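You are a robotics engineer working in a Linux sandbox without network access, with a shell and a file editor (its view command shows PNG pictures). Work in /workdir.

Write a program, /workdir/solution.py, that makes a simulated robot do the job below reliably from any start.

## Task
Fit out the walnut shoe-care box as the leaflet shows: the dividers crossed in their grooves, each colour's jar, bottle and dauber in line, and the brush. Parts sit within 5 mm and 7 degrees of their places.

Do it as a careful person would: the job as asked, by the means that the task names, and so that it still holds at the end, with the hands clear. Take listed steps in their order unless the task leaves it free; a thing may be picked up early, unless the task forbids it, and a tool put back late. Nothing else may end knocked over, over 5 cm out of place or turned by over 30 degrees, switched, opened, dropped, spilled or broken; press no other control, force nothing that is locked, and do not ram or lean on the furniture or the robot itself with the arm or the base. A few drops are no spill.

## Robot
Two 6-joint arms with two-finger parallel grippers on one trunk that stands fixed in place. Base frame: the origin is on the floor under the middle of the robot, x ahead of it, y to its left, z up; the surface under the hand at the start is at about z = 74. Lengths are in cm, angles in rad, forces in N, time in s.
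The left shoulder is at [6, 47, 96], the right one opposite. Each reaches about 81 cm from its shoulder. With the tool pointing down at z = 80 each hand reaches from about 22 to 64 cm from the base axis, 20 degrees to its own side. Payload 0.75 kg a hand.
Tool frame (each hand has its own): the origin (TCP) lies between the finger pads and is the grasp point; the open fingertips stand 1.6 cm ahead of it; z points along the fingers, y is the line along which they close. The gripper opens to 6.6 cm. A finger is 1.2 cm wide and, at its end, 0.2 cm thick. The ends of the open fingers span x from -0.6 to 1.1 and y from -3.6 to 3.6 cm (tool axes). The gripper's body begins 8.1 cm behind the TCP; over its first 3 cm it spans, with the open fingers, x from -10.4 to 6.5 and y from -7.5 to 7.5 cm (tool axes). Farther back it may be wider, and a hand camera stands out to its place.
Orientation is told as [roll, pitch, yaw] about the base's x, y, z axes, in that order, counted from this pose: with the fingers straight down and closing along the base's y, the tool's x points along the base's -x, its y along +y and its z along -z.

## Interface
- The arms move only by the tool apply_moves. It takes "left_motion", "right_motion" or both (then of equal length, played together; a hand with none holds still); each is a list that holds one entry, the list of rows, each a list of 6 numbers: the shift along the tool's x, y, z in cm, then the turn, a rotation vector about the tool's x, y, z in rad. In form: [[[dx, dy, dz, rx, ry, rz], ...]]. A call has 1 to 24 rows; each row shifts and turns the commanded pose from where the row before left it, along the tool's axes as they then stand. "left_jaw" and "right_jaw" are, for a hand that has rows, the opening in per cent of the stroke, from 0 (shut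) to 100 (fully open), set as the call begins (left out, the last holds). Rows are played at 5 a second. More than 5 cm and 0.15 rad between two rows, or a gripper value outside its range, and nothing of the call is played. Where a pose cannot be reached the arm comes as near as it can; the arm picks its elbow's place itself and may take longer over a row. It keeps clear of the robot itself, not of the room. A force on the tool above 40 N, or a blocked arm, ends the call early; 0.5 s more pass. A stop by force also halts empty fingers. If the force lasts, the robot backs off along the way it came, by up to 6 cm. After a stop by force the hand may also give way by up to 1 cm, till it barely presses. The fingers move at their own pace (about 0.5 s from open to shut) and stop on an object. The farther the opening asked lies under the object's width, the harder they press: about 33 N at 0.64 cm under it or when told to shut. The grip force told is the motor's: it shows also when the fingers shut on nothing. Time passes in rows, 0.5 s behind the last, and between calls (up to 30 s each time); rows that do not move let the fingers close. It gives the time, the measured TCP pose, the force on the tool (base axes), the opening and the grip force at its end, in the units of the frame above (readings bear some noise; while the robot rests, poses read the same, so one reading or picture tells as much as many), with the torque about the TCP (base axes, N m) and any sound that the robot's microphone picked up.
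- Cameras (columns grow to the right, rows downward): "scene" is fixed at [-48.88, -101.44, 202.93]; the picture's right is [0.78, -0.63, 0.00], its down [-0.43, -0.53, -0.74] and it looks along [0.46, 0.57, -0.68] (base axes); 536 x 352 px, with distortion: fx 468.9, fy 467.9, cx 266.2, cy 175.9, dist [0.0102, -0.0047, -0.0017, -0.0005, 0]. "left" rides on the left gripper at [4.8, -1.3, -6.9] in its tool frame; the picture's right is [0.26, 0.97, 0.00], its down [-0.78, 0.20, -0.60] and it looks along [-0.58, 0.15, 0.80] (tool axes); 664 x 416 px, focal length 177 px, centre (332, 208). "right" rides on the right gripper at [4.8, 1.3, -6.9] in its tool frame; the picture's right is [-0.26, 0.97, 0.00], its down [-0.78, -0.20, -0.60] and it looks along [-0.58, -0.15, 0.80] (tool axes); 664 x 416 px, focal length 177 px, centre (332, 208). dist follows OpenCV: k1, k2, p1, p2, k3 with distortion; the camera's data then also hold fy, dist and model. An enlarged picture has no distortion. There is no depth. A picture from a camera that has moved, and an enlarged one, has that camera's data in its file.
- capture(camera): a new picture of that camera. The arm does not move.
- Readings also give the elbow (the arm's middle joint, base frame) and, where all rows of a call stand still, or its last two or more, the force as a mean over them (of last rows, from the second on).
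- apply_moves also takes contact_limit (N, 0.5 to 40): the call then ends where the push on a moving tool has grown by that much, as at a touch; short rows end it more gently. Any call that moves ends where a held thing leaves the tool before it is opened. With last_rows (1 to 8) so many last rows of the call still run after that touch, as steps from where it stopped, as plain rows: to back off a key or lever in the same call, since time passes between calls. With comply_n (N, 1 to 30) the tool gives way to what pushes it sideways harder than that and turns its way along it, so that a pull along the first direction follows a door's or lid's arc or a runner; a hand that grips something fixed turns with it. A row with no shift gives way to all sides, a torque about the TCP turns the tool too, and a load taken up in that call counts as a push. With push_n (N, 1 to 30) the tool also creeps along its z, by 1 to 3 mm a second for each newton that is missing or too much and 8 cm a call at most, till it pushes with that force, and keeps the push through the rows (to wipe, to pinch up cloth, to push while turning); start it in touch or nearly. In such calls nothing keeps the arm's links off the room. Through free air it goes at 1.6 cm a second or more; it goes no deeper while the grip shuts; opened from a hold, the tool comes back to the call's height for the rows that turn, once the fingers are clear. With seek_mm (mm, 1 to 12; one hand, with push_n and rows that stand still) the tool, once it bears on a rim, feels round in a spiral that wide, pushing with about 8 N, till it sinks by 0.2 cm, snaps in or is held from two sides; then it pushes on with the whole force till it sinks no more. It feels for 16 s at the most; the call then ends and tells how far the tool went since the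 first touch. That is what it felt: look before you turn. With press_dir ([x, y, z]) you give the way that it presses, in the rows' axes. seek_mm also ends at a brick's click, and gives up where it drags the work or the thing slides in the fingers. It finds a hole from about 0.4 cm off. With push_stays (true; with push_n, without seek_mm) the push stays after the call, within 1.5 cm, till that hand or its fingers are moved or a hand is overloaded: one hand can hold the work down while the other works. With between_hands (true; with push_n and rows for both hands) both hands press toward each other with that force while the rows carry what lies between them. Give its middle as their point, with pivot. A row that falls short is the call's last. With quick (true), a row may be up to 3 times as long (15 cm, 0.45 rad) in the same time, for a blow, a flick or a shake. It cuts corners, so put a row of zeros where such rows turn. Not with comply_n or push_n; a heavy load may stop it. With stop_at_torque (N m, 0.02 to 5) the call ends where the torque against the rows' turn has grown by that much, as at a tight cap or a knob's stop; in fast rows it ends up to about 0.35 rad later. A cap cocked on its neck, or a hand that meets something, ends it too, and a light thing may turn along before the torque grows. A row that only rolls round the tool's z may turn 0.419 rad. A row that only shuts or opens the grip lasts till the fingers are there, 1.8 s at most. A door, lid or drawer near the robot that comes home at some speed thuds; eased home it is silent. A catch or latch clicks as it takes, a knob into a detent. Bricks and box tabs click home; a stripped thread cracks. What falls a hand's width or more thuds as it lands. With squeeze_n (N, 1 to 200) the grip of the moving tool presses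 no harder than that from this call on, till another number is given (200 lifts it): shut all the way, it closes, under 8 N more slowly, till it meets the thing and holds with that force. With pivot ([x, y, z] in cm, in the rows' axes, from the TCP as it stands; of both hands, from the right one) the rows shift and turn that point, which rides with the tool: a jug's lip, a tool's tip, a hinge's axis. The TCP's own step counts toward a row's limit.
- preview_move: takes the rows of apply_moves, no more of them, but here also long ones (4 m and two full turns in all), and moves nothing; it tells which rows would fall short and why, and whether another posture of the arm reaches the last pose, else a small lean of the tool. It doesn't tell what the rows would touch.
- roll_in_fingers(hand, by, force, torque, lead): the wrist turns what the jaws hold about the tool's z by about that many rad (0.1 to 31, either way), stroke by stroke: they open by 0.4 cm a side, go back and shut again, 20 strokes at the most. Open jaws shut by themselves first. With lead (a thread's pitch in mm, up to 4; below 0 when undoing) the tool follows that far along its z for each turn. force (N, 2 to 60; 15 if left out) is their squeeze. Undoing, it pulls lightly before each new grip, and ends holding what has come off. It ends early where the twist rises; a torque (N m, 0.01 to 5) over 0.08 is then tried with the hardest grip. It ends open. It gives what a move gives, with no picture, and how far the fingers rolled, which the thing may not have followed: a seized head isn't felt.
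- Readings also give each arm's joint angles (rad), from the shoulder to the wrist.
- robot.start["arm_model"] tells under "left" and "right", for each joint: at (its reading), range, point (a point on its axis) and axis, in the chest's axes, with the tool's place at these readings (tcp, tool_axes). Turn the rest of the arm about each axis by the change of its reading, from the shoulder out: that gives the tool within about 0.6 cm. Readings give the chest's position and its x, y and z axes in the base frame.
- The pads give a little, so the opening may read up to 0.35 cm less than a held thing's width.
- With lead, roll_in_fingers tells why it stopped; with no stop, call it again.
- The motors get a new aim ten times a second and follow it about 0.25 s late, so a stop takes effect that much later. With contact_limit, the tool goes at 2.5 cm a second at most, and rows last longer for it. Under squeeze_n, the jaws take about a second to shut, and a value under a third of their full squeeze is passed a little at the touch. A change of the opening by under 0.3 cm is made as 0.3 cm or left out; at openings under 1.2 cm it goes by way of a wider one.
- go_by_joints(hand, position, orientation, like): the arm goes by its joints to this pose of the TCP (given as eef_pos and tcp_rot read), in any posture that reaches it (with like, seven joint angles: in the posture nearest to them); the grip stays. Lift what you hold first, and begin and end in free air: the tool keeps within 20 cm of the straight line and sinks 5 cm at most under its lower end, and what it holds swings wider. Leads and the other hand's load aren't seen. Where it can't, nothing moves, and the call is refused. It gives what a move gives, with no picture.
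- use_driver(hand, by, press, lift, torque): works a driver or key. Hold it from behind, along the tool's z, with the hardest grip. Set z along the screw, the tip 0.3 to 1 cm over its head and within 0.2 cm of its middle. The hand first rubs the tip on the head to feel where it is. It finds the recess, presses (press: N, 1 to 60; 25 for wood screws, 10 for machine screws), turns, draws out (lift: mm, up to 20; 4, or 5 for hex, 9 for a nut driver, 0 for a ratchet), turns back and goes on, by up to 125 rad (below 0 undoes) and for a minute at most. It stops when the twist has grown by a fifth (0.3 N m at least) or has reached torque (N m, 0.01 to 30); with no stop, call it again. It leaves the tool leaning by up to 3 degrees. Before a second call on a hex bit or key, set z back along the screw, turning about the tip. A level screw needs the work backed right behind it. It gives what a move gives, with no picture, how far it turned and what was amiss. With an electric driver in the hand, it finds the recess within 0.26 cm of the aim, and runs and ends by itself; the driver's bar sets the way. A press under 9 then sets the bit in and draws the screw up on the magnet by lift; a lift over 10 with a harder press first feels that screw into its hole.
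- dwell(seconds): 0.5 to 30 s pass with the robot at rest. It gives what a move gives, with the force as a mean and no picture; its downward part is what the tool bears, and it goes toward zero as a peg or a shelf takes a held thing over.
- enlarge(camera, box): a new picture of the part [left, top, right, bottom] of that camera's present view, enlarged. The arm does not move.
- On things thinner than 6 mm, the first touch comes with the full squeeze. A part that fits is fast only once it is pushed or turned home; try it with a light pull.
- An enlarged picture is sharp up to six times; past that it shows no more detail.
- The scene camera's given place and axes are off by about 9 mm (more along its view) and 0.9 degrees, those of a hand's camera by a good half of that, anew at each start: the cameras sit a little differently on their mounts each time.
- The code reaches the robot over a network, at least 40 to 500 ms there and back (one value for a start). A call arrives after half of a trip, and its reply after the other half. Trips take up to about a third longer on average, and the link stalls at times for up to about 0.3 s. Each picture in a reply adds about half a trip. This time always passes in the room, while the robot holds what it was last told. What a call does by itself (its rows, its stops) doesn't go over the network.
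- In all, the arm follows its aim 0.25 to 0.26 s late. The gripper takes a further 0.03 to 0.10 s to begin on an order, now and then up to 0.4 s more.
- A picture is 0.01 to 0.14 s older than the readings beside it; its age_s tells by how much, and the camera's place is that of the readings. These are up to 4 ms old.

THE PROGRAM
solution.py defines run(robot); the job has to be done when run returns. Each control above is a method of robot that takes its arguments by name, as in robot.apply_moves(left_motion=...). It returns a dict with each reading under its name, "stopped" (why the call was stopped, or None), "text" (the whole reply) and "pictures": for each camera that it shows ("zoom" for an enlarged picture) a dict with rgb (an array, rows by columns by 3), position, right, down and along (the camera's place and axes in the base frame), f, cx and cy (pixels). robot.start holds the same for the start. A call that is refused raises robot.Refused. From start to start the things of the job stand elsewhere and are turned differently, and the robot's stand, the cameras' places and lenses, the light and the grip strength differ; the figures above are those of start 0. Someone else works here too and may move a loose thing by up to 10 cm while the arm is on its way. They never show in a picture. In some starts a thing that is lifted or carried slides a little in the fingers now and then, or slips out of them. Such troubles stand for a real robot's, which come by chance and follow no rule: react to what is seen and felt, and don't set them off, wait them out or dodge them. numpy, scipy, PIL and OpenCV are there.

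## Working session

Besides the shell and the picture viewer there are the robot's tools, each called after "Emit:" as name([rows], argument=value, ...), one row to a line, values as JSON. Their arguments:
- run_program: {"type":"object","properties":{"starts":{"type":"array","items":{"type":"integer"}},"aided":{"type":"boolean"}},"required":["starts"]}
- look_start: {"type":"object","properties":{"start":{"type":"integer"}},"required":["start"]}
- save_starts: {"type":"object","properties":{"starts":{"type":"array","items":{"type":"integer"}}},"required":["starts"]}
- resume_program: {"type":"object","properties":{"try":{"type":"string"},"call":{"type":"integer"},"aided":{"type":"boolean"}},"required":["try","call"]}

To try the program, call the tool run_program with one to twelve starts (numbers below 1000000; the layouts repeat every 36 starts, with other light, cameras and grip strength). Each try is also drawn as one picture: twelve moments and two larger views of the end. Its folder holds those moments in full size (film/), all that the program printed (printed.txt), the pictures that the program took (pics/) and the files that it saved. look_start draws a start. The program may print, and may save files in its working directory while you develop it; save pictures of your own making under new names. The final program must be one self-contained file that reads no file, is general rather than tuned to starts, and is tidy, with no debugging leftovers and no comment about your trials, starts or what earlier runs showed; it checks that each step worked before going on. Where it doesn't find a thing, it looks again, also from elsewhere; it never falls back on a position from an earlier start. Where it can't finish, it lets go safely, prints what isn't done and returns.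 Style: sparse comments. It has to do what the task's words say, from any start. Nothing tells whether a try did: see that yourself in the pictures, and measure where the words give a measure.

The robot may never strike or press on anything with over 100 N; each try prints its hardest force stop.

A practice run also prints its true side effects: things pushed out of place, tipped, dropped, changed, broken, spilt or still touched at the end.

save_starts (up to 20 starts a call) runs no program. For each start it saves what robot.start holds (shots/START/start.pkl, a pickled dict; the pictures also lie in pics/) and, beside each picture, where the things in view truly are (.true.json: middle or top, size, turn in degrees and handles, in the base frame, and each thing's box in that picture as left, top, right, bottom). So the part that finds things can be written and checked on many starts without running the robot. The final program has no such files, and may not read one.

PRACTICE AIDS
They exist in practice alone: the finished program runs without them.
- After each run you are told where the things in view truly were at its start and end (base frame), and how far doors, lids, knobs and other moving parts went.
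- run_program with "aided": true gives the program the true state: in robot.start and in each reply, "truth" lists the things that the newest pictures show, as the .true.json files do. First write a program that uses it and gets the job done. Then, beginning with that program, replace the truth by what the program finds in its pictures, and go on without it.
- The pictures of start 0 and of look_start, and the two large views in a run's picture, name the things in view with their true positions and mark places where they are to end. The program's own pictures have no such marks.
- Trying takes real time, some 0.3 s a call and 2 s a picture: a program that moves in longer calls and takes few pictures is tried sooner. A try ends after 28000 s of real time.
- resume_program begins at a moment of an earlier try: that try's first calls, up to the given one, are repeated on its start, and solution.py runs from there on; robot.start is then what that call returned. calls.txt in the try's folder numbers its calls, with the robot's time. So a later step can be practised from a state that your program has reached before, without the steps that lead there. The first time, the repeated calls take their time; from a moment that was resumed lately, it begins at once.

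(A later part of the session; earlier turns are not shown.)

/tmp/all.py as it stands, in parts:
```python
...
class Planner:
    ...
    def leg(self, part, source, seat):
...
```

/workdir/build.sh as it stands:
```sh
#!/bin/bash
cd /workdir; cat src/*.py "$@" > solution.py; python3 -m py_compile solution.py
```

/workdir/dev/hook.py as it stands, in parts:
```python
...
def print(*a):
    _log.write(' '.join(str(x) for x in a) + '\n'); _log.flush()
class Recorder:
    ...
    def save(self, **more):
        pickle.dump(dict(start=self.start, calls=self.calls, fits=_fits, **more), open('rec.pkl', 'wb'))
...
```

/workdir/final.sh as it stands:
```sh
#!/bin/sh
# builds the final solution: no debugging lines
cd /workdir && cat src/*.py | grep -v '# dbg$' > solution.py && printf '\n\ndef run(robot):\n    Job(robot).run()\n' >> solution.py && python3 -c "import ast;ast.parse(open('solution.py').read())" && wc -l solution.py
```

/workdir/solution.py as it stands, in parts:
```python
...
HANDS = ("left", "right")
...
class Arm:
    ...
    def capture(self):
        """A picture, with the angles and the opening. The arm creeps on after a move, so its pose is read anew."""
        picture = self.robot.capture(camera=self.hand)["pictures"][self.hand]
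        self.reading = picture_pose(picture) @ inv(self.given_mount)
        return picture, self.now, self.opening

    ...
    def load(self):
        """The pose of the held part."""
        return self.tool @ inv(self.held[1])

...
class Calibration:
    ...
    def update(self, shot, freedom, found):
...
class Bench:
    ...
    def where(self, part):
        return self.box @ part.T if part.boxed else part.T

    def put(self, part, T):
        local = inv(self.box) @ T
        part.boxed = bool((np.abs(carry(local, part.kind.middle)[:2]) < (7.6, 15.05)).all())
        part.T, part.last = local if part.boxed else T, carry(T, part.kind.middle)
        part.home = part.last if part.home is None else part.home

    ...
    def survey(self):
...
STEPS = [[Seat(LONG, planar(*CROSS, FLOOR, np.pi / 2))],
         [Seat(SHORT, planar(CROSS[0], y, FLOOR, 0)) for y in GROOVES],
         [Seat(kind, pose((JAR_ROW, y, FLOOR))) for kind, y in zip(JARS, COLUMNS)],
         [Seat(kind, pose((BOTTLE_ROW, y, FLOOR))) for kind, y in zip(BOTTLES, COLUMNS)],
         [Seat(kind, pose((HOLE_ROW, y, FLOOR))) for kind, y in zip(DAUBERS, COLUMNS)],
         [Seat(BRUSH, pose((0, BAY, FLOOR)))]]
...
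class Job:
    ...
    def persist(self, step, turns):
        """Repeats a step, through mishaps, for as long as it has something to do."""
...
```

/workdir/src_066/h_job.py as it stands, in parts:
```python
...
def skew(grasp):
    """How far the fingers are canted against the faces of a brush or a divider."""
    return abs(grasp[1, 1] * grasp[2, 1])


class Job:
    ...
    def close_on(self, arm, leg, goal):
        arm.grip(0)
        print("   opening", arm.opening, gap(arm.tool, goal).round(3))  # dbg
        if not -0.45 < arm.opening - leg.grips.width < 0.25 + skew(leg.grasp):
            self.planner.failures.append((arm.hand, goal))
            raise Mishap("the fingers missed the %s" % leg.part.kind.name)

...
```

```bash
cd /workdir && python3 - <<'E'
p='src/h_job.py'; s=open(p).read()
s=s.replace("< 0.25 + skew(leg.grasp):","< 0.25 + (1 if leg.part.kind.flat else 2) * skew(leg.grasp):")
open(p,'w').write(s)
E
cat src/h_job.py; sed -n 596,606p runs/071_start2461/calls.txt | cut -c1-160; ./build.sh dev/hook.py dev/nostation.py dev/main_exp.py; cat dev/main_exp.py dev/nostation.py
```

```text
# ---------------------------------------------------------------- the job

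def skew(grasp):
    """How far the fingers are canted against the faces of a brush or a divider."""
    return abs(grasp[1, 1] * grasp[2, 1])


class Job:
    def __init__(self, robot):
        self.bench = Bench(robot)
        self.planner = Planner(self.bench)
        self.checked, self.detours = [], 0

    def close_on(self, arm, leg, goal):
        arm.grip(0)
        print("   opening", arm.opening, gap(arm.tool, goal).round(3))  # dbg
        if not -0.45 < arm.opening - leg.grips.width < 0.25 + (1 if leg.part.kind.flat else 2) * skew(leg.grasp):
            self.planner.failures.append((arm.hand, goal))
            raise Mishap("the fingers missed the %s" % leg.part.kind.name)

    def confirm(self, arm, part, turned):
        """Looks at a part from close by before it is touched, and gives its pose."""
        bench, kind = self.bench, part.kind
        shot = bench.shoot(arm)
        bench.check_box(shot)
        T = bench.where(part) @ turned
        score, seen = bench.measure_either(part, T, [shot], 0.3, 0.0 if T[2, 2] > 0.999 else 0.03)
        print("  confirm", kind.name, arm.hand, "score", round(score, 2), "off", gap(T, seen).round(2))  # dbg
        if score < (0.21 if kind.flat else 0.27) - 0.02 * (SEARCHES - part.searches):
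            part.T = None
            raise Mishap("the %s isn't where it was" % kind.name)
        bench.put(part, seen)
        if not bench.roll_call(shot, part) or seen[:3, 2] @ T[:3, 2] < 0.9:
            raise Mishap("something has moved")
        return seen

    def pick(self, leg):
        bench, arm, part, kind = self.bench, leg.arm, leg.part, leg.part.kind
        bench.call(arm)
        arm.jaw, self.detours = OPEN, 0
        T = bench.where(part) @ leg.turns[0]
        tip = carry(T @ leg.grasp, (PAD, 0, TIP))[2]
        above = max(1.0, (carry(T, kind.balls[:, :3])[:, 2] + kind.balls[:, 3]).max() - tip) + 0.6
        bench.travel(arm, arm.angles(shifted(T @ leg.grasp, (above + 2.5) * UP))[0])
        print("  pick", kind.name, arm.hand, "lean", round(math.degrees(math.asin(leg.grasp[0, 2]))), "cost", round(leg.cost, 1), "relay" * leg.relay, "spare" * (leg.seat is None))  # dbg
        seen = self.confirm(arm, part, leg.turns[0])
        goal = seen @ leg.grasp
        arm.jaw = min(OPEN, leg.grips.gape + (0.0 if kind.flat else 2.5) * skew(leg.grasp))
        goal = shifted(goal, max(0, TABLE + 0.05 - carry(goal, arm.balls[:, :3])[:, 2].min()) * UP)
        arm.glide(shifted(goal, above * UP))
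        arm.settle(goal, CONTACT, 0.15)
        arm.descend(goal, CONTACT)
        grasp = inv(seen) @ arm.tool
        print("   down", gap(arm.tool, goal).round(3))  # dbg
        self.close_on(arm, leg, goal)
        grasp = grasp @ pose((0, carry(inv(grasp), carry(leg.grasp, CONTACT))[1], 0))
        arm.held, arm.grips = (part, grasp), leg.grips
        part.T, part.searches, part.vain = None, SEARCHES, []
        arm.glide(shifted(arm.tool, LIFT * UP), 1.2, False)
        self.see_held(arm, bench.shoot(arm), trim=False)

    def drag(self, leg):
        """Presses two fingertips on a lying divider, draws it along and looks where it has got to."""
        bench, arm, part, planned = self.bench, leg.arm, leg.part, leg.part.last
        bench.call(arm)
        arm.jaw = SPREAD
        bench.travel(arm, arm.angles(shifted(leg.route[0], 5 * UP))[0])
        self.confirm(arm, part, np.eye(4))
        route, rack = shifted(leg.route, part.last - planned), bench.rack_under(part)
        shift = gap(route[0], route[-1])[:3]
        print("  drag", part.kind.name, arm.hand, "cost", round(leg.cost, 1), part.last.round(1), shift.round(1), len(route), rack is not None)  # dbg
        arm.glide(shifted(route[0], 0.8 * UP), 1.5)
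        arm.settle(route[0], CONTACT, 0.15)
        part.T, part.vain = None, []
        part.searches, part.drags = SEARCHES, part.drags - 1
        for depth in (0.0, 0.4, 0.8):
            arm.glide(shifted(route[0], -depth * UP), 0.8, False)
            print("   pressed", depth, gap(arm.tool, route[0]).round(2), arm.reply[arm.hand + "_ft_force"])  # dbg
            if arm.reply[arm.hand + "_ft_force"][2] > 13:
                break
        arm.follow(arm.angles(shifted(route, -depth * UP))[0], 0.8, False)
        print("   dragged", gap(arm.tool, route[-1]).round(2), arm.reply[arm.hand + "_ft_force"])  # dbg
        expected = part.last = part.last + shift
        bench.tow(rack, shift)
        arm.glide(shifted(arm.tool, 5 * UP), 1.0, False)
        if bench.locate(part):
            bench.tow(rack, part.last - expected)

    def hand_over(self, giver, leg):
        bench, taker, part = self.bench, leg.arm, leg.part
        bench.call(giver)
        bench.travel(giver, giver.angles(leg.seat.T @ giver.held[1])[0])
        self.see_held(giver, bench.shoot(giver))
        T = giver.load @ leg.turns[0]
        taker.jaw, bench.busy = OPEN, taker
        bench.travel(taker, taker.angles(backed(T @ leg.grasp, STAGE))[0])
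        try:
            taker.jaw = leg.grips.gape
            for distance in (4.5, 2.0):
                taker.glide(backed(T @ leg.grasp, distance), 1.5)
                score, seen = bench.measure_either(part, T, [bench.shoot(taker)], 0.35, 0.03)
                print("  take", part.kind.name, taker.hand, "score", round(score, 2), "off", gap(T, seen).round(2), "cost", round(leg.cost, 1))  # dbg
                if score < 0.25 or seen[:3, 2] @ T[:3, 2] < 0.9:
                    giver.held = part, giver.held[1] if score < 0.25 else inv(seen) @ giver.tool
                    raise Mishap("the %s isn't held as it seemed" % part.kind.name)
                T = seen
            taker.glide(T @ leg.grasp, 1.0)
            taker.settle(T @ leg.grasp, CONTACT)
            self.close_on(taker, leg, T @ leg.grasp)
        except Mishap:
            taker.grip(leg.grips.gape)
            taker.glide(backed(taker.tool, STAGE), 1.5, False)
            raise
        taker.held, taker.grips, giver.held = (part, leg.grasp), leg.grips, None
        giver.grip(min(OPEN, giver.opening + 1.2))
        giver.glide(backed(giver.tool, 6), 1.5, False)
        bench.call(taker)
        self.see_held(taker, bench.shoot(taker))

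    def see_held(self, arm, shot, trim=True):
        """Measures how the part sits in the fingers, by a picture of either hand. Without trim, only a real slide counts."""
        (part, grasp), tool, T, own = arm.held, arm.tool, arm.load, shot.arm is arm
        cant = 0.15 * skew(grasp) * (not part.kind.round)
        blockers, fits = self.bench.things() + [(GRIPPER, tool)] * (not own), []
        for scale in (1, 4):
            shifts, turns = (0.2 * scale, 0.05, 0.2 * scale), (0.015 + cant * scale, 0.04 * scale, 0.012)
            if not own:
                shifts, turns = (0.12, 0, 0.12), (0, 0.04 * scale, 0)
            freedom = loose(carry(tool, CONTACT), shifts, turns, tool[:3, :3])
            fits.append(fit([(shot, part.kind.shape, T)], freedom, blockers))
        slid = fits[1].score > fits[0].score + 0.05
        found = fits[int(slid)]
        print("   lifted" if not trim else "   held" if own else "   watched", [round(float(f.score), 2) for f in fits], found.count, gap(inv(tool) @ T, inv(tool) @ found.motion @ T).round(3))  # dbg
        if found.score > 0.2 and (trim or slid):
            arm.held = part, inv(found.motion @ T) @ tool

    def aim(self, leg, depth, watched):
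        """Looks at the seat and at the part in the fingers, and hovers just over the seat. Gives the tool's pose that seats the part."""
        bench, arm = self.bench, leg.arm
        for _ in range(4):
            if watched:
                side = bench.watch(arm, arm.load[:3, 3] + UP)
                box_there = bench.check_box(side)
            shot = bench.shoot(arm)
            self.see_held(arm, shot)
            box = bench.check_box(shot)
            if watched:
                side.camera = box @ inv(box_there) @ side.camera
                self.see_held(arm, side)
            if not bench.roll_call(shot) and not leg.seat.boxed:
                raise Mishap("something has moved")
            goal = (box @ leg.seat.T if leg.seat.boxed else leg.seat.T) @ leg.turns[1] @ arm.held[1]
            if np.linalg.norm(gap(arm.tool, goal)[3:]) < 0.1:
                arm.glide(shifted(goal, (depth + 0.5) * UP), 1.0)
                return goal
            self.approach(leg, depth)
        raise Mishap("the %s doesn't stay put in the fingers" % leg.part.kind.name)

    def approach(self, leg, depth):
        arm = leg.arm
        other = self.planner.onward(arm, leg.seat)
        if not np.isfinite(other.cost):
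            raise Mishap("the %s can't be put down as it is held" % leg.part.kind.name)
        leg.turns = other.turns
        goal = self.bench.where(leg.seat) @ leg.turns[1] @ arm.held[1]
        self.bench.call(arm)
        self.bench.travel(arm, arm.angles(shifted(goal, (depth + 1.8) * UP))[0])

    def work_in(self, arm, goal, start, end, rows, sway):
        """Lowers the part from one height over its seat to another, swaying it lightly so that it finds its way."""
        part, grasp = arm.held
        foot = inv(grasp)[:3, 3]
        axes = (goal @ inv(grasp))[:2, :2]
        light = arm.nimble(arm.angles(goal)[0], foot)
        sway = sway * np.array([1, 1, 0.0 if part.kind.round else 0.08])
        path = [arm.now]
        for k in range(1, rows + 1):
            wave = sway * np.sin(2 * np.pi * k / np.array([17, 7.3, 11.5])) * min(1, (rows - k) / 2)
            c = arm.angles(shifted(goal, (start + (end - start) * k / rows) * UP))[0]
            path.append(c + light @ np.r_[axes @ wave[:2], wave[2]])
        arm.track(np.array(path))
        print("   work", round(start, 1), round(end, 1), "left", round(arm.height(goal, CONTACT), 2), gap(arm.tool, goal).round(3))  # dbg
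        return arm.height(goal, CONTACT)

    def insert(self, arm, goal, depth, attempt):
        """Works a divider or a dauber into its narrow seat, and tells whether it went home."""
        sway = (0.12, 0.18, 0.25)[attempt % 3]
        arm.settle(goal, inv(arm.held[1])[:3, 3], 0.06)
        print("   hover", gap(arm.tool, shifted(goal, (depth + 0.5) * UP)).round(3))  # dbg
        if (self.work_in(arm, goal, depth + 0.3, depth - 0.6, 20, sway) > depth - 0.2
                or self.work_in(arm, goal, depth - 0.6, depth - 1.1, 14, sway) > depth - 0.6):
            return False
        left = self.work_in(arm, goal, depth - 1.1, -0.3, 18, 0.08)
        return left < 0.2 or left < 1.3 and self.work_in(arm, goal, -0.3, -0.7, 18, 0.15) < 0.2

    def lower(self, arm, goal, sway):
        arm.settle(goal, inv(arm.held[1])[:3, 3], 0.1)
        arm.glide(shifted(goal, -0.2 * UP), 0.8, False)
        print("   down", gap(arm.tool, goal).round(3))  # dbg
        return arm.height(goal, CONTACT) < 0.1 or self.work_in(arm, goal, -0.2, -0.6, 8, sway) < 1.0

    def place(self, leg):
        bench, arm, part, kind = self.bench, leg.arm, leg.part, leg.part.kind
        depth = RIM - FLOOR if leg.seat.boxed else 0.0
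        self.approach(leg, depth)
        narrow = leg.seat.boxed and kind.size[1] < 3
        hidden = kind in DAUBERS and not -0.2 < -arm.held[1][2, 0] < 0.6
        for attempt in range(4):
            goal = self.aim(leg, depth, narrow and (hidden or attempt > 0))
            if self.insert(arm, goal, depth, attempt) if narrow else self.lower(arm, goal, 0.1 * leg.seat.boxed):
                break
            arm.glide(shifted(goal, (depth + 1.8) * UP), 1.0, False)
            bench.calibration.unsettle(0.1, 0.005)
        else:
            self.planner.failures.append((arm.hand, goal))
            self.planner.misses[arm, leg.seat] += 1
            raise Mishap("the %s doesn't go down" % kind.name)
        bench.calibration.unsettle(0.05, 0.002)
        bench.put(part, bench.where(leg.seat) @ leg.turns[1])
        part.seat = None if leg.relay else leg.seat
        self.release(arm)
        shot, bench.just_found = bench.anchor(bench.shoot(arm)), False
        print("  placed", kind.name, gap(bench.where(part), bench.measure(part, bench.where(part), [shot], 0.25, 0.03)[1]).round(2))  # dbg
        if bench.measure(part, bench.where(part), [shot], 0.25, 0.03)[0] < 0.25:
            part.T = part.seat = None
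        elif not leg.seat.boxed:
            bench.put(part, bench.measure(part, bench.where(part), [shot])[1])

    def release(self, arm):
        width, arm.held = arm.opening, None
        arm.grip(min(OPEN, width + 1.0))
        steps = np.array([shifted(arm.tool, rise * UP) for rise in np.arange(2.8, 7)])
        arm.glide(steps[np.minimum(self.bench.room(steps, gripper_balls(arm.side, OPEN))[0], 0.2).argmax()], 1.0, False)
        arm.jaw = OPEN
        arm.glide(shifted(arm.tool, 2.4 * UP), 2.0)

    def inspect(self, parts):
        """Checks seated parts from several sides; one that is out of place is taken as loose again."""
        bench, shots = self.bench, []
        for _ in range(4):
            target = np.mean([bench.where(part)[:3, 3] for part in parts], 0)
            shots.append(bench.anchor(bench.view(target + 3 * UP, 16, shots)))
            if len(shots) > 1:
                found = [(part, *bench.measure(part, bench.where(part), shots, 0.2, 0.03)) for part in parts]
                for part, score, seen in found: print("  inspect", part.kind.name, round(score, 2), np.round(part.seat.offset(inv(bench.box) @ seen), 3))  # dbg
                found = [(part, score, seen) for part, score, seen in found if score < 0.3 or not part.seat.holds(inv(bench.box) @ seen)]
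                parts = [part for part, _, _ in found]
                if not parts:
                    return True
        for part, score, seen in found:
            print("UNSEATED", part.kind.name)  # dbg
            bench.put(part, seen)
            part.seat, part.T = None, part.T if score >= 0.3 else None
        return False

    def abandon(self, arm):
        """Lays the held part down on a free spot, whichever way up."""
        bench, part, balls = self.bench, arm.held[0], arm.balls
        height = TABLE + (balls[:, 2] + balls[:, 3]).max() + 0.1
        spots = grid(np.arange(bench.ground.front, 60, 3.0), np.arange(-36, 37, 3.0), np.arange(8) * np.pi / 4)
        tools = np.array([tool_pose((x, y, height), azimuth) for x, y, azimuth in spots])
        free, depth = bench.room(shifted(tools, 2 * UP), balls)
        goal = tools[(arm.strain(tools) + depth - 4 * free + 5 * ~bench.ground.bears(tools, balls[-len(part.kind.balls):])).argmin()]
        bench.call(arm)
        bench.travel(arm, arm.angles(shifted(goal, 2 * UP))[0])
        arm.glide(goal, 1.0, False)
        part.last = carry(arm.load, part.kind.middle)
        self.release(arm)

    def open_seats(self, step):
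        return [seat for seat in step if not any(part.seat is seat for part in self.bench.parts)]

    def pass_on(self, arm, step):
        """Deals with a part that is in the hand with no leg under way."""
        part = arm.held[0]
        goals = [seat for seats in STEPS for seat in self.open_seats(seats) if seat.kind is part.kind]
        self.detours += 1
        leg = self.planner.go_on(arm, goals, goals[0] in step) if self.detours < 7 else Leg()
        if not np.isfinite(leg.cost):
            print("ABANDON", part.kind.name)  # dbg
            self.abandon(arm)
        elif leg.arm is arm:
            self.place(leg)
        else:
            self.hand_over(arm, leg)

    def advance(self):
        """Takes the next step, and tells whether there was one left."""
        bench, planner = self.bench, self.planner
        step = next((step for step in STEPS if self.open_seats(step) or step not in self.checked), [])
        seats = self.open_seats(step)
        for arm in bench.arms:
            if arm.held:
                self.pass_on(arm, step)
                return True
        for part in bench.parts:
            if part.T is None and part.searches:
                bench.locate(part)
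        if not step:
            return False
        if not seats:
            if self.inspect([part for part in bench.parts if part.seat in step or part.seat and part.kind.round and step is STEPS[-1]]):
                self.checked.append(step)
            return True
        leg = planner.next_leg(seats)
        if leg is None:
            doubtful = [part for part in bench.parts if part.searches and not part.seat and any(part.kind is seat.kind for seat in seats)]
            for part in doubtful:
                part.T = None
            return bool(doubtful)
        try:
            (self.pick if leg.route is None else self.drag)(leg)
        except Mishap:
            leg.part.vain += [] if leg.arm.held else [leg.part.last]
            leg.part.T = leg.part.T if len(leg.part.vain) % 2 else None
            raise
        if leg.seat:
            self.place(leg)
        return True

    def recover(self, trouble):
        """Gets the busy arm clear and finds out what the hands still hold. Tells whether the work can go on."""
        bench, busy = self.bench, self.bench.busy
        if isinstance(trouble, Stopped):
            self.planner.failures.append((busy.hand, busy.tool))
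        for arm in bench.arms:
            if arm.held:
                held, part = arm.held, arm.held[0]
                part.last, arm.held = carry(arm.load, part.kind.middle), None
                arm.grip(0)
                arm.held = held if arm.opening > arm.grips.width - 0.45 else None
        if busy.held:
            busy.glide(shifted(busy.tool, max(1.0, TABLE + RIM + 2 - busy.load[2, 3]) * UP), 1.0, False)
        elif busy.jaw < OPEN:
            self.release(busy)
        elif isinstance(trouble, Stopped):
            busy.glide(shifted(busy.tool, 3 * UP), 1.0, False)
        return not isinstance(trouble, BoxMoved) or bench.relocate_box() or bench.relocate_box()

    def finish(self):
        """Empties the hands and takes them clear."""
        for arm in self.bench.arms:
            if arm.held:
                self.abandon(arm)
        for arm in self.bench.arms:
            self.bench.busy = arm
            self.bench.park(arm)
        return False

    def persist(self, step, turns):
        """Repeats a step, through mishaps, for as long as it has something to do."""
        trouble = None
        for _ in range(turns):
            try:
                if trouble and not self.recover(trouble):
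                    return
                trouble = None
                if not step():
                    return
            except (Mishap, np.linalg.LinAlgError) as mishap:
                trouble = mishap
                print("Recovering: %s." % str(mishap).split(";")[0])
                print("MISHAP", trouble, "opening", self.bench.busy.opening, self.bench.busy.tool[:3, 3].round(1))  # dbg

    def run(self):
        self.persist(lambda: not self.bench.survey(), 3)
        if self.bench.ground:
            self.persist(self.advance, 120)
        else:
            print("The box wasn't found.")
        self.persist(self.finish, 4)
        missing = [seat.kind.name for step in STEPS for seat in self.open_seats(step)]
        if missing:
            print("Not in place:", ", ".join(missing))
        else:
            print("The box is fitted out." if STEPS[-1] in self.checked else "The last check of the box is missing.")
596 1389.7 s apply_moves
597 1390.2 s capture
598 1396.2 s apply_moves
599 1397.5 s apply_moves
600 1397.8 s capture
601 1404.3 s apply_moves
602 1407.3 s apply_moves
603 1409.3 s apply_moves
604 1409.7 s capture
605 1411.9 s apply_moves
606 1414.0 s apply_moves
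def run(robot):
    np.set_printoptions(suppress=True, linewidth=200)
    robot = Recorder(robot)
    try:
        Job(robot).run()
    except Exception:
        print(traceback.format_exc())
    robot.save()

# ---- practice only: no stations on the table, so that parts go from hand to hand
_plain_stations = Planner.stations
Planner.stations = lambda self, part: [s for s in _plain_stations(self, part) if s.boxed]
```

Emit:
resume_program(try="071_start2461", call=600)

```text
start 2461: the program ran to its end; ended at 1398 s after 0 calls; force stops 0; side effects: none; picture: runs/072_start2461/film.png
truly, at the start (base frame, cm): walnut shoe-care box middle [46.2, 9.8, 76.2], turned -91.0 degrees; long divider middle [31.0, 10.3, 76.5], turned -86.0 degrees; short divider middle [36.8, -16.6, 76.5], turned -10.0 degrees; short divider middle [36.1, -20.7, 76.5], turned -10.0 degrees; short divider middle [35.3, -24.9, 76.5], turned -10.0 degrees; black polish jar middle [64.8, 17.7, 76.6], turned -153.0 degrees; black tint bottle middle [40.9, 39.5, 78.2], turned 76.0 degrees; black dauber middle [59.2, -25.1, 79.8], turned -94.0 degrees; brown polish jar middle [30.5, 27.5, 76.6], turned -85.0 degrees; brown tint bottle middle [61.5, 47.1, 78.2], turned 114.0 degrees; brown dauber middle [50.8, -24.4, 79.8], turned -94.0 degrees; red polish jar middle [61.7, 9.6, 76.6], turned -57.0 degrees; red tint bottle middle [30.8, 35.5, 78.2], turned 53.0 degrees; red dauber middle [46.6, -24.1, 79.8], turned -94.0 degrees; blue polish jar middle [63.6, 25.5, 76.6], turned 66.0 degrees; blue tint bottle middle [49.5, 33.5, 78.2], turned -115.0 degrees
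truly, at the end (base frame, cm): walnut shoe-care box middle [46.2, 9.9, 76.2], turned -91.0 degrees; long divider middle [45.2, 12.7, 76.7], turned -91.0 degrees; short divider middle [45.1, 6.8, 76.7], turned 179.0 degrees; short divider middle [45.2, 12.6, 76.7], turned 179.0 degrees; short divider middle [45.3, 18.4, 76.7], turned 179.0 degrees; black polish jar middle [42.6, 21.3, 77.6], turned -94.0 degrees; black tint bottle middle [48.3, 21.5, 79.2], turned 60.0 degrees; black dauber middle [52.7, 21.2, 80.2], turned -81.0 degrees; brown polish jar middle [42.5, 15.6, 77.6], turned -86.0 degrees; brown tint bottle middle [48.3, 15.5, 79.2], turned 83.0 degrees; brown dauber middle [52.5, 15.5, 80.2], turned 10.0 degrees; red polish jar middle [42.4, 9.8, 77.6], turned -28.0 degrees; red tint bottle middle [48.1, 9.7, 79.2], turned -38.0 degrees; red dauber middle [52.5, 9.6, 80.2], turned 40.0 degrees; blue polish jar middle [42.2, 4.1, 77.6], turned 35.0 degrees; blue tint bottle middle [48.0, 3.8, 79.2], turned -176.0 degrees
```

```bash
cd /workdir && cat runs/072_start2461/printed.txt | tail -20; tail -20 runs/072_start2461/log.txt
```

```text
Traceback (most recent call last):
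  File "solution.py", line 2264, in run
    Job(robot).run()
    ~~~^^^^^^^
  File "solution.py", line 1849, in __init__
    self.bench = Bench(robot)
                 ~~~~~^^^^^^^
  File "solution.py", line 1226, in __init__
    self.arms = [Arm(robot, hand) for hand in HANDS]
                 ~~~^^^^^^^^^^^^^
  File "solution.py", line 702, in __init__
    self.mount = self.given_mount = inv(self.reading) @ picture_pose(start["pictures"][hand])
                                                                     ~~~~~~~~~~~~~~~~~^^^^^^
KeyError: 'left'
```

```bash
cd /workdir && ls dev | tr '\n' ' '; grep -l -i "resume" dev/* | head; cat dev/hook.py; for d in runs/06[89]* runs/070*; do echo $d; head -3 $d/calls.txt; done 2>/dev/null | head -30
```

```text
Tw.npy boxfits.pkl cache cases.py cmd_exp.py drop.py drop2.py drop3.py e1.py ed.py endcheck.py endcheck2.py exp_base.py grounds.pkl hook.py joints.py judge.py last_dev_solution.py lastpics.py levels.pkl lib.py light.pkl lint.py m1.py m2.pkl m2.py m3.py main_exp.py main_map.py main_resume.py margins.py meas.py mont.py mounts.pkl moved.py nostation.py offs.npy pics.py plot.py poses16.pkl scene1.npy scenes.py shades.pkl sheet.py state.py survey_exp.py t1.py t10.py t100.py t101.py t102.py t103.py t104.py t105.py t106.py t107.py t108.py t11.py t12.py t13.py t14.py t15.py t16.py t17.py t18.py t19.py t2.py t20.py t21.py t22.py t23.py t24.py t25.py t26.py t27.py t28.py t3.py t30.py t31.py t32.py t33.py t34.py t35.py t36.py t37.py t38.py t39.py t4.py t40.py t41.py t42.py t43.py t44.py t45.py t46.py t47.py t48.py t49.py t5.py t50.py t51.py t52.py t53.py t54.py t55.py t56.py t57.py t58.py t59.py t6.py t60.py t61.py t62.py t63.py t64.py t65.py t66.py t67.py t7.py t70.py t71.py t72.py t73.py t74.py t75.py t76.py t77.py t78.py t79.py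 t8.py t80.py t81.py t82.py t83.py t9.py t90.py t91.py t92.py t93.py t94.py t95.py t96.py t97.py t98.py t99.py views9.py 

# ---- development hook
import pickle, sys, time, traceback
_log = open('log.txt', 'w')
def print(*a):
    _log.write(' '.join(str(x) for x in a) + '\n'); _log.flush()
class Recorder:
    def __init__(self, robot):
        self.robot, self.start, self.Refused, self.calls = robot, robot.start, robot.Refused, []
        self.truth = {}
        self.keep(robot.start)
    def keep(self, r):
        for i, t in enumerate(r.get('truth', [])): self.truth[t['name']] = t
    def __getattr__(self, name):
        def call(**k):
            r = getattr(self.robot, name)(**k)
            slim = {a: b for a, b in r.items() if a != 'pictures'}
            slim['pictures'] = {c: dict(p, rgb=cv2.imencode('.jpg', p['rgb'], [cv2.IMWRITE_JPEG_QUALITY, 96, cv2.IMWRITE_JPEG_SAMPLING_FACTOR, cv2.IMWRITE_JPEG_SAMPLING_FACTOR_444])[1]) for c, p in r.get('pictures', {}).items()}
            self.calls.append((name, k, slim)); self.keep(r)
            if r.get('stopped'): print('   STOP', len(self.calls), r['stopped'])
            if name in ('capture', 'enlarge'):
                _pictures[0] += 1; print('   [call %d picture %d]' % (len(self.calls), _pictures[0]))
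            return r
        return call
    def save(self, **more):
        pickle.dump(dict(start=self.start, calls=self.calls, fits=_fits, **more), open('rec.pkl', 'wb'))
_plain_fit, _fits = fit, {}
def fit(sights, freedom, blockers=(), coarse=True):
    found = _plain_fit(sights, freedom, blockers, coarse)
    for view, shape, T in sights:
        if hasattr(view, 'number') and view.number > 20:
            U = found.motion @ T
            E = shape.edges(carry(inv(U), view.eye), U[2, :3])
            _fits.setdefault(view.number, []).append(view.project(carry(U, E[:, :3])).astype(np.float32))
    return found
_plain_init, _pictures = Shot.__init__, [0]
def _numbered(self, *a, **k):
    _plain_init(self, *a, **k); self.number = _pictures[0]
Shot.__init__ = _numbered
runs/068_start3233
1 4.1 s apply_moves
2 6.1 s apply_moves
3 6.4 s capture
runs/070_start3233
1 4.1 s apply_moves
2 6.1 s apply_moves
3 6.4 s capturegrep: dev/cache: Is a directory
```

```bash
cd /workdir && cat dev/main_resume.py; ./build.sh dev/hook.py dev/nostation.py dev/main_resume.py
```

```text
def run(robot):
    np.set_printoptions(suppress=True, linewidth=200)
    start = dict(pickle.load(open('/workdir/shots/3233/start.pkl', 'rb')))
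    start.update(robot.dwell(seconds=1.0))
    start['pictures'] = {h: robot.capture(camera=h)['pictures'][h] for h in HANDS}
    robot = Recorder(robot); robot.start = start
    try:
        job = Job(robot); b = job.bench
        b.survey(); b.racks = [r for r in b.racks if r[0] not in (LONG.rack, SHORT.rack)]
        for s in STEPS[0] + STEPS[1] + STEPS[2]:
            if 'red' not in s.kind.name:
                p = next(p for p in b.parts if p.kind is s.kind and p.seat is None); b.put(p, b.where(s)); p.seat = s
        job.checked += STEPS[:2]
        job.persist(lambda: STEPS[2] not in job.checked and job.advance(), 20)
        job.persist(job.finish, 4)
    except Exception:
        print(traceback.format_exc())
    robot.save()
```

Emit:
resume_program(try="071_start2461", call=600)

```text
start 2461: the program ran to its end; ended at 4907 s after 1456 calls; force stops 0; side effects: none; picture: runs/073_start2461/film.png
truly, at the start (base frame, cm): walnut shoe-care box middle [46.2, 9.8, 76.2], turned -91.0 degrees; long divider middle [31.0, 10.3, 76.5], turned -86.0 degrees; short divider middle [36.8, -16.6, 76.5], turned -10.0 degrees; short divider middle [36.1, -20.7, 76.5], turned -10.0 degrees; short divider middle [35.3, -24.9, 76.5], turned -10.0 degrees; black polish jar middle [64.8, 17.7, 76.6], turned -153.0 degrees; black tint bottle middle [40.9, 39.5, 78.2], turned 76.0 degrees; black dauber middle [59.2, -25.1, 79.8], turned -94.0 degrees; brown polish jar middle [30.5, 27.5, 76.6], turned -85.0 degrees; brown tint bottle middle [61.5, 47.1, 78.2], turned 114.0 degrees; brown dauber middle [50.8, -24.4, 79.8], turned -94.0 degrees; red polish jar middle [61.7, 9.6, 76.6], turned -57.0 degrees; red tint bottle middle [30.8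, 35.5, 78.2], turned 53.0 degrees; red dauber middle [46.6, -24.1, 79.8], turned -94.0 degrees; blue polish jar middle [63.6, 25.5, 76.6], turned 66.0 degrees; blue tint bottle middle [49.5, 33.5, 78.2], turned -115.0 degrees
truly, at the end (base frame, cm): walnut shoe-care box middle [46.2, 9.9, 76.2], turned -91.0 degrees; long divider middle [45.2, 12.7, 76.7], turned -91.0 degrees; short divider middle [45.1, 6.8, 76.7], turned 179.0 degrees; short divider middle [45.2, 12.6, 76.7], turned 179.0 degrees; short divider middle [45.3, 18.4, 76.7], turned 179.0 degrees; black polish jar middle [42.6, 21.3, 77.6], turned -94.0 degrees; black tint bottle middle [48.3, 21.5, 79.2], turned 60.0 degrees; black dauber middle [52.7, 21.2, 80.2], turned -81.0 degrees; brown polish jar middle [42.5, 15.6, 77.6], turned -86.0 degrees; brown tint bottle middle [48.3, 15.5, 79.2], turned 83.0 degrees; brown dauber middle [52.5, 15.5, 80.2], turned 10.0 degrees; red polish jar middle [42.4, 9.8, 77.6], turned -28.0 degrees; red tint bottle middle [48.1, 9.7, 79.2], turned -38.0 degrees; red dauber middle [52.5, 9.6, 80.2], turned 40.0 degrees; blue polish jar middle [42.2, 4.1, 77.6], turned 35.0 degrees; blue tint bottle middle [48.0, 3.8, 79.2], turned -176.0 degrees
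```

```bash
cd /workdir && grep -n "def survey" -A40 src/f_bench.py; ls shots | tr '\n' ' '
```

```text
341:    def survey(self):
342-        shots = self.look_round()
343-        found = self.find_box(shots)
344-        for arm in self.arms[::-1]:
345-            near = []
346-            for offset in ((0, 0, 3), (0, 0, 3), (0, 0, 3), (10, 14 * arm.side, 3)):
347-                near.append(self.view(self.box[:3, 3] + offset, 20, near, [arm]))
348-                if self.box_share(near[-1]) > 0.3:
349-                    found = self.see_box(near[-1])[0] is not None
350-            shots += near
351-        if not found and not self.relocate_box():
352-            return False
353-        for shot in shots:
354-            shot.refresh()
355-        chart = Chart(shots)
356-        self.ground = Ground(chart, self.box)
357-        for part in self.parts:
358-            self.find(part, chart)
359-        self.racks = [(p.kind.rack, shifted(p.T, (0, 0, TABLE - p.T[2, 3]))) for p in self.parts if p.T is not None and p.kind.rack]
360-        self.ground.explain(self.things())
361-        self.first = shots
362-        return True
0 1 10 11 12 13 14 15 16 17 18 19 2 20 2000 2001 2002 2003 2004 2005 2006 2007 2008 2009 2010 2011 2012 2013 2014 2015 2016 2017 2018 2019 2020 2021 2022 2023 2024 2025 2026 2027 2028 2029 2030 2031 2032 2033 2034 2035 2036 2037 2038 2039 2040 2041 2042 2043 2044 2045 2046 2047 2048 2049 2050 2051 2052 2053 2054 2055 2056 2057 2058 2059 2060 2061 2062 2063 2064 2065 2066 2067 2068 2069 2070 2071 2072 2073 2074 2075 2076 2077 2078 2079 2080 2081 2082 2083 2084 2085 2086 2087 2088 2089 2090 2091 2092 2093 2094 2095 2096 2097 2098 2099 21 2100 2101 2102 2103 2104 2105 2106 2107 2108 2109 2110 2111 2112 2113 2114 2115 2116 2117 2118 2119 2120 2121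 2122 2123 2124 2125 2126 2127 2128 2129 2130 2131 2132 2133 2134 2135 2136 2137 2138 2139 2140 2141 2142 2143 2144 2145 2146 2147 2148 2149 2150 2151 2152 2153 2154 2155 2156 2157 2158 2159 22 23 24 25 26 27 28 29 3 30 31 32 3233 33 34 35 4 5 6 7 8 9 
```

Emit:
save_starts(starts=[2461])

```text
shots/2461: start.pkl, pics/000_scene.true.json, pics/000_right.true.json, pics/000_left.true.json
```

```bash
cd /workdir && cat > dev/main_resume2.py <<'E'
def run(robot):
    np.set_printoptions(suppress=True, linewidth=200)
    start = dict(pickle.load(open('/workdir/shots/2461/start.pkl', 'rb')))
    start.update(robot.dwell(seconds=1.0))
    start['pictures'] = {h: robot.capture(camera=h)['pictures'][h] for h in HANDS}
    robot = Recorder(robot); robot.start = start
    try:
        job = Job(robot); b = job.bench
        b.survey(); b.racks = []
        for s in sum(STEPS[:5], []):
            p = next(p for p in b.parts if p.kind is s.kind and p.seat is None); b.put(p, b.where(s)); p.seat = s
        job.checked += STEPS[:5]
        job.persist(job.advance, 8)
        job.persist(job.finish, 4)
    except Exception:
        print(traceback.format_exc())
    robot.save()
E
./build.sh dev/hook.py dev/nostation.py dev/main_resume2.py; tail -18 solution.py
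```

```text
Planner.stations = lambda self, part: [s for s in _plain_stations(self, part) if s.boxed]
def run(robot):
    np.set_printoptions(suppress=True, linewidth=200)
    start = dict(pickle.load(open('/workdir/shots/2461/start.pkl', 'rb')))
    start.update(robot.dwell(seconds=1.0))
    start['pictures'] = {h: robot.capture(camera=h)['pictures'][h] for h in HANDS}
    robot = Recorder(robot); robot.start = start
    try:
        job = Job(robot); b = job.bench
        b.survey(); b.racks = []
        for s in sum(STEPS[:5], []):
            p = next(p for p in b.parts if p.kind is s.kind and p.seat is None); b.put(p, b.where(s)); p.seat = s
        job.checked += STEPS[:5]
        job.persist(job.advance, 8)
        job.persist(job.finish, 4)
    except Exception:
        print(traceback.format_exc())
    robot.save()
```

Emit:
resume_program(try="071_start2461", call=600)

```text
start 2461: the program ran to its end; ended at 1609 s after 91 calls; force stops 0; side effects: none; picture: runs/075_start2461/film.png
truly, at the start (base frame, cm): walnut shoe-care box middle [46.2, 9.8, 76.2], turned -91.0 degrees; long divider middle [31.0, 10.3, 76.5], turned -86.0 degrees; short divider middle [36.8, -16.6, 76.5], turned -10.0 degrees; short divider middle [36.1, -20.7, 76.5], turned -10.0 degrees; short divider middle [35.3, -24.9, 76.5], turned -10.0 degrees; black polish jar middle [64.8, 17.7, 76.6], turned -153.0 degrees; black tint bottle middle [40.9, 39.5, 78.2], turned 76.0 degrees; black dauber middle [59.2, -25.1, 79.8], turned -94.0 degrees; brown polish jar middle [30.5, 27.5, 76.6], turned -85.0 degrees; brown tint bottle middle [61.5, 47.1, 78.2], turned 114.0 degrees; brown dauber middle [50.8, -24.4, 79.8], turned -94.0 degrees; red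 polish jar middle [61.7, 9.6, 76.6], turned -57.0 degrees; red tint bottle middle [30.8, 35.5, 78.2], turned 53.0 degrees; red dauber middle [46.6, -24.1, 79.8], turned -94.0 degrees; blue polish jar middle [63.6, 25.5, 76.6], turned 66.0 degrees; blue tint bottle middle [49.5, 33.5, 78.2], turned -115.0 degrees
truly, at the end (base frame, cm): walnut shoe-care box middle [46.2, 9.9, 76.2], turned -91.0 degrees; long divider middle [45.2, 12.7, 76.7], turned -91.0 degrees; short divider middle [45.1, 6.9, 76.7], turned 179.0 degrees; short divider middle [45.2, 12.7, 76.7], turned 179.0 degrees; short divider middle [45.3, 18.4, 76.7], turned 179.0 degrees; black polish jar middle [42.6, 21.4, 77.6], turned -94.0 degrees; black tint bottle middle [48.3, 21.5, 79.2], turned 60.0 degrees; black dauber middle [52.7, 21.2, 80.2], turned -81.0 degrees; brown polish jar middle [42.4, 15.6, 77.6], turned -86.0 degrees; brown tint bottle middle [48.3, 15.5, 79.2], turned 83.0 degrees; brown dauber middle [52.5, 15.5, 80.2], turned 10.0 degrees; red polish jar middle [42.4, 9.9, 77.6], turned -28.0 degrees; red tint bottle middle [48.1, 9.7, 79.2], turned -38.0 degrees; red dauber middle [52.5, 9.6, 80.2], turned 40.0 degrees; blue polish jar middle [42.2, 4.1, 77.6], turned 35.0 degrees; blue tint bottle middle [48.0, 3.8, 79.2], turned -176.0 degrees
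```

```bash
cd /workdir && grep -v "\[call" runs/075_start2461/log.txt | tail -50
```

```text
   box fit 0.49 0.45 714 [-0.012  0.009  0.071  0.001 -0.003  0.   ]
   box fit 0.42 0.39 650 [-0.043  0.043  0.014 -0.002  0.002 -0.   ]
   box fit 0.46 0.46 749 [ 0.038 -0.053  0.133 -0.007 -0.001 -0.002]
   find long divider 1 0.0 0 [ 38.03 -43.73  76.34   0.     0.     1.  ]
   find short divider 1 0.77 0 [43.21 46.1  76.47  0.    0.    1.  ]
   find short divider 1 0.78 0 [43.21 46.1  76.48  0.    0.    1.  ]
   find short divider 1 0.78 0 [43.21 46.1  76.47  0.    0.    1.  ]
   find black bottle 1 0.0 0 [73.96 -6.81 78.03  0.    0.    1.  ]
   find brown bottle 1 0.0 0 [74.69 -8.84 78.46  0.    0.    1.  ]
   find red bottle 1 0.0 0 [73.72 57.3  77.99  0.    0.    1.  ]
   find black jar 1 0.0 0 [ 23.24 -22.72  76.46   0.     0.     1.  ]
   find brown jar 1 0.0 0 [68.8  57.67 76.73  0.    0.    1.  ]
   find red jar 1 0.0 0 [ 48.4  -46.26  76.75   0.     0.     1.  ]
   find blue jar 1 0.0 0 [ 56.04 -32.73  76.62   0.     0.     1.  ]
   find black dauber 1 0.0 0 [ 25.09 -38.08  79.77   0.     0.     1.  ]
   find brown dauber 1 0.0 0 [33.54 54.33 79.85  0.    0.    1.  ]
   find red dauber 1 0.0 0 [66.96 56.63 79.84  0.    0.    1.  ]
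   find brush 1 1.88 0 [66.9  -9.23 76.56  0.    0.    1.  ]
  pick brush right lean 40 cost 32.7  spare
   box fit 0.54 0.54 72 [-0.153 -0.035  0.054  0.001  0.002  0.004]
  confirm brush right score 0.51 off [ 0.04 -0.01  0.02  0.    0.   -0.01]
   down [ 0.045 -0.082 -0.063 -0.005  0.003 -0.001]
   opening 4.86 [ 0.045 -0.121 -0.112 -0.01   0.001  0.001]
   lifted [0.16, 0.16] 100 [ 0.224  0.086  0.047 -0.017  0.015 -0.   ]
   held [0.21, 0.24] 100 [ 0.427 -0.076  0.114  0.02   0.02   0.002]
  take brush left score 0.52 off [ 0.08  0.53 -0.42  0.01 -0.02  0.04] cost 16.0
  take brush left score 0.42 off [ 0.09  0.14  0.14  0.01 -0.03  0.01] cost 16.0
   opening 4.22 [-0.047  0.03  -0.03  -0.003  0.008  0.002]
   held [0.5, 0.5] 97 [ 0.054  0.003  0.089 -0.009  0.004  0.003]
   held [0.46, 0.47] 93 [ 0.004  0.034  0.028 -0.009  0.001  0.007]
   box fit 0.56 0.53 279 [-0.035  0.052 -0.05  -0.001  0.002 -0.001]
   down [-0.157  0.081 -0.185 -0.001  0.005  0.001]
   work -0.2 -0.6 left 0.01 [-0.28   0.128 -0.008  0.003  0.015  0.001]
   box fit 0.62 0.6 410 [ 0.     0.021  0.044 -0.002  0.001 -0.001]
  placed brush [ 0.26 -0.07  0.08  0.01  0.01 -0.  ]
   box fit 0.62 0.56 402 [-0.044 -0.012  0.049 -0.001 -0.001 -0.001]
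   box fit 0.62 0.6 353 [-0.003 -0.017  0.028 -0.005  0.    -0.002]
  inspect black bottle 0.64 [0.095 0.04 ]
  inspect brown bottle 0.73 [0.124 0.027]
  inspect red bottle 0.65 [0.094 0.021]
  inspect blue bottle 0.65 [0.108 0.012]
  inspect black jar 0.49 [0.22  0.028]
  inspect brown jar 0.59 [0.196 0.033]
  inspect red jar 0.65 [0.238 0.032]
  inspect blue jar 0.58 [0.177 0.028]
  inspect black dauber 0.71 [0.13  0.008]
  inspect brown dauber 0.72 [0.112 0.009]
  inspect red dauber 0.66 [0.139 0.01 ]
  inspect blue dauber 0.7 [0.129 0.014]
  inspect brush 0.57 [0.359 0.021]
```

View /workdir/runs/075_start2461/film.png

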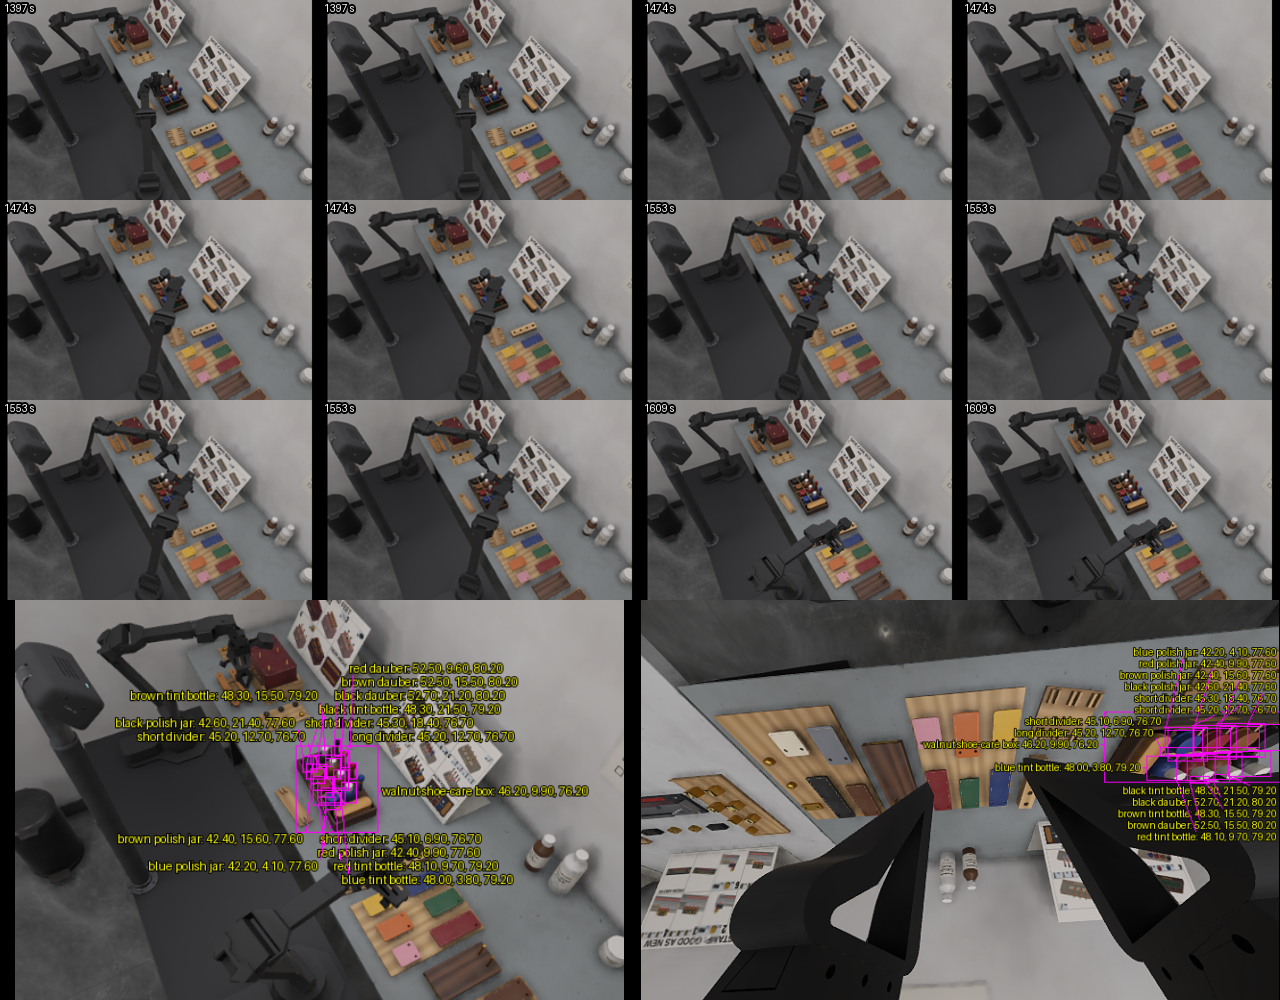

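```bash
cd /workdir && ./final.sh && python3 dev/lint.py; cp solution.py final_076.py; cp -r src src_076; wc -l solution.py; grep -n "dbg\|pickle\|open(" solution.py; tail -8 solution.py; head -30 solution.py
```

```text
2199 solution.py
defined once only: []
attrs never read: set()
longest line 147
2199 solution.py
        if missing:
            print("Not in place:", ", ".join(missing))
        else:
            print("The box is fitted out." if STEPS[-1] in self.checked else "The last check of the box is missing.")


def run(robot):
    Job(robot).run()
"""Fits out the shoe-care box: dividers, jars, bottles, daubers, brush. Lengths in cm."""
import collections
import functools
import itertools
import math

import cv2
import numpy as np
from scipy.spatial.transform import Rotation

TABLE = 74.0
UP = np.array([0.0, 0.0, 1.0])
DOWN_TOOL = np.diag([-1.0, 1.0, -1.0])
HANDS = ("left", "right")
RNG = np.random.default_rng(0)


# ---------------------------------------------------------------- geometry

def unit(v):
    v = np.asarray(v, float)
    return v / np.maximum(np.linalg.norm(v, axis=-1, keepdims=True), 1e-12)


def turn(w):
    return Rotation.from_rotvec(w).as_matrix()


def turn_of(R):
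    return Rotation.from_matrix(R).as_rotvec()
```

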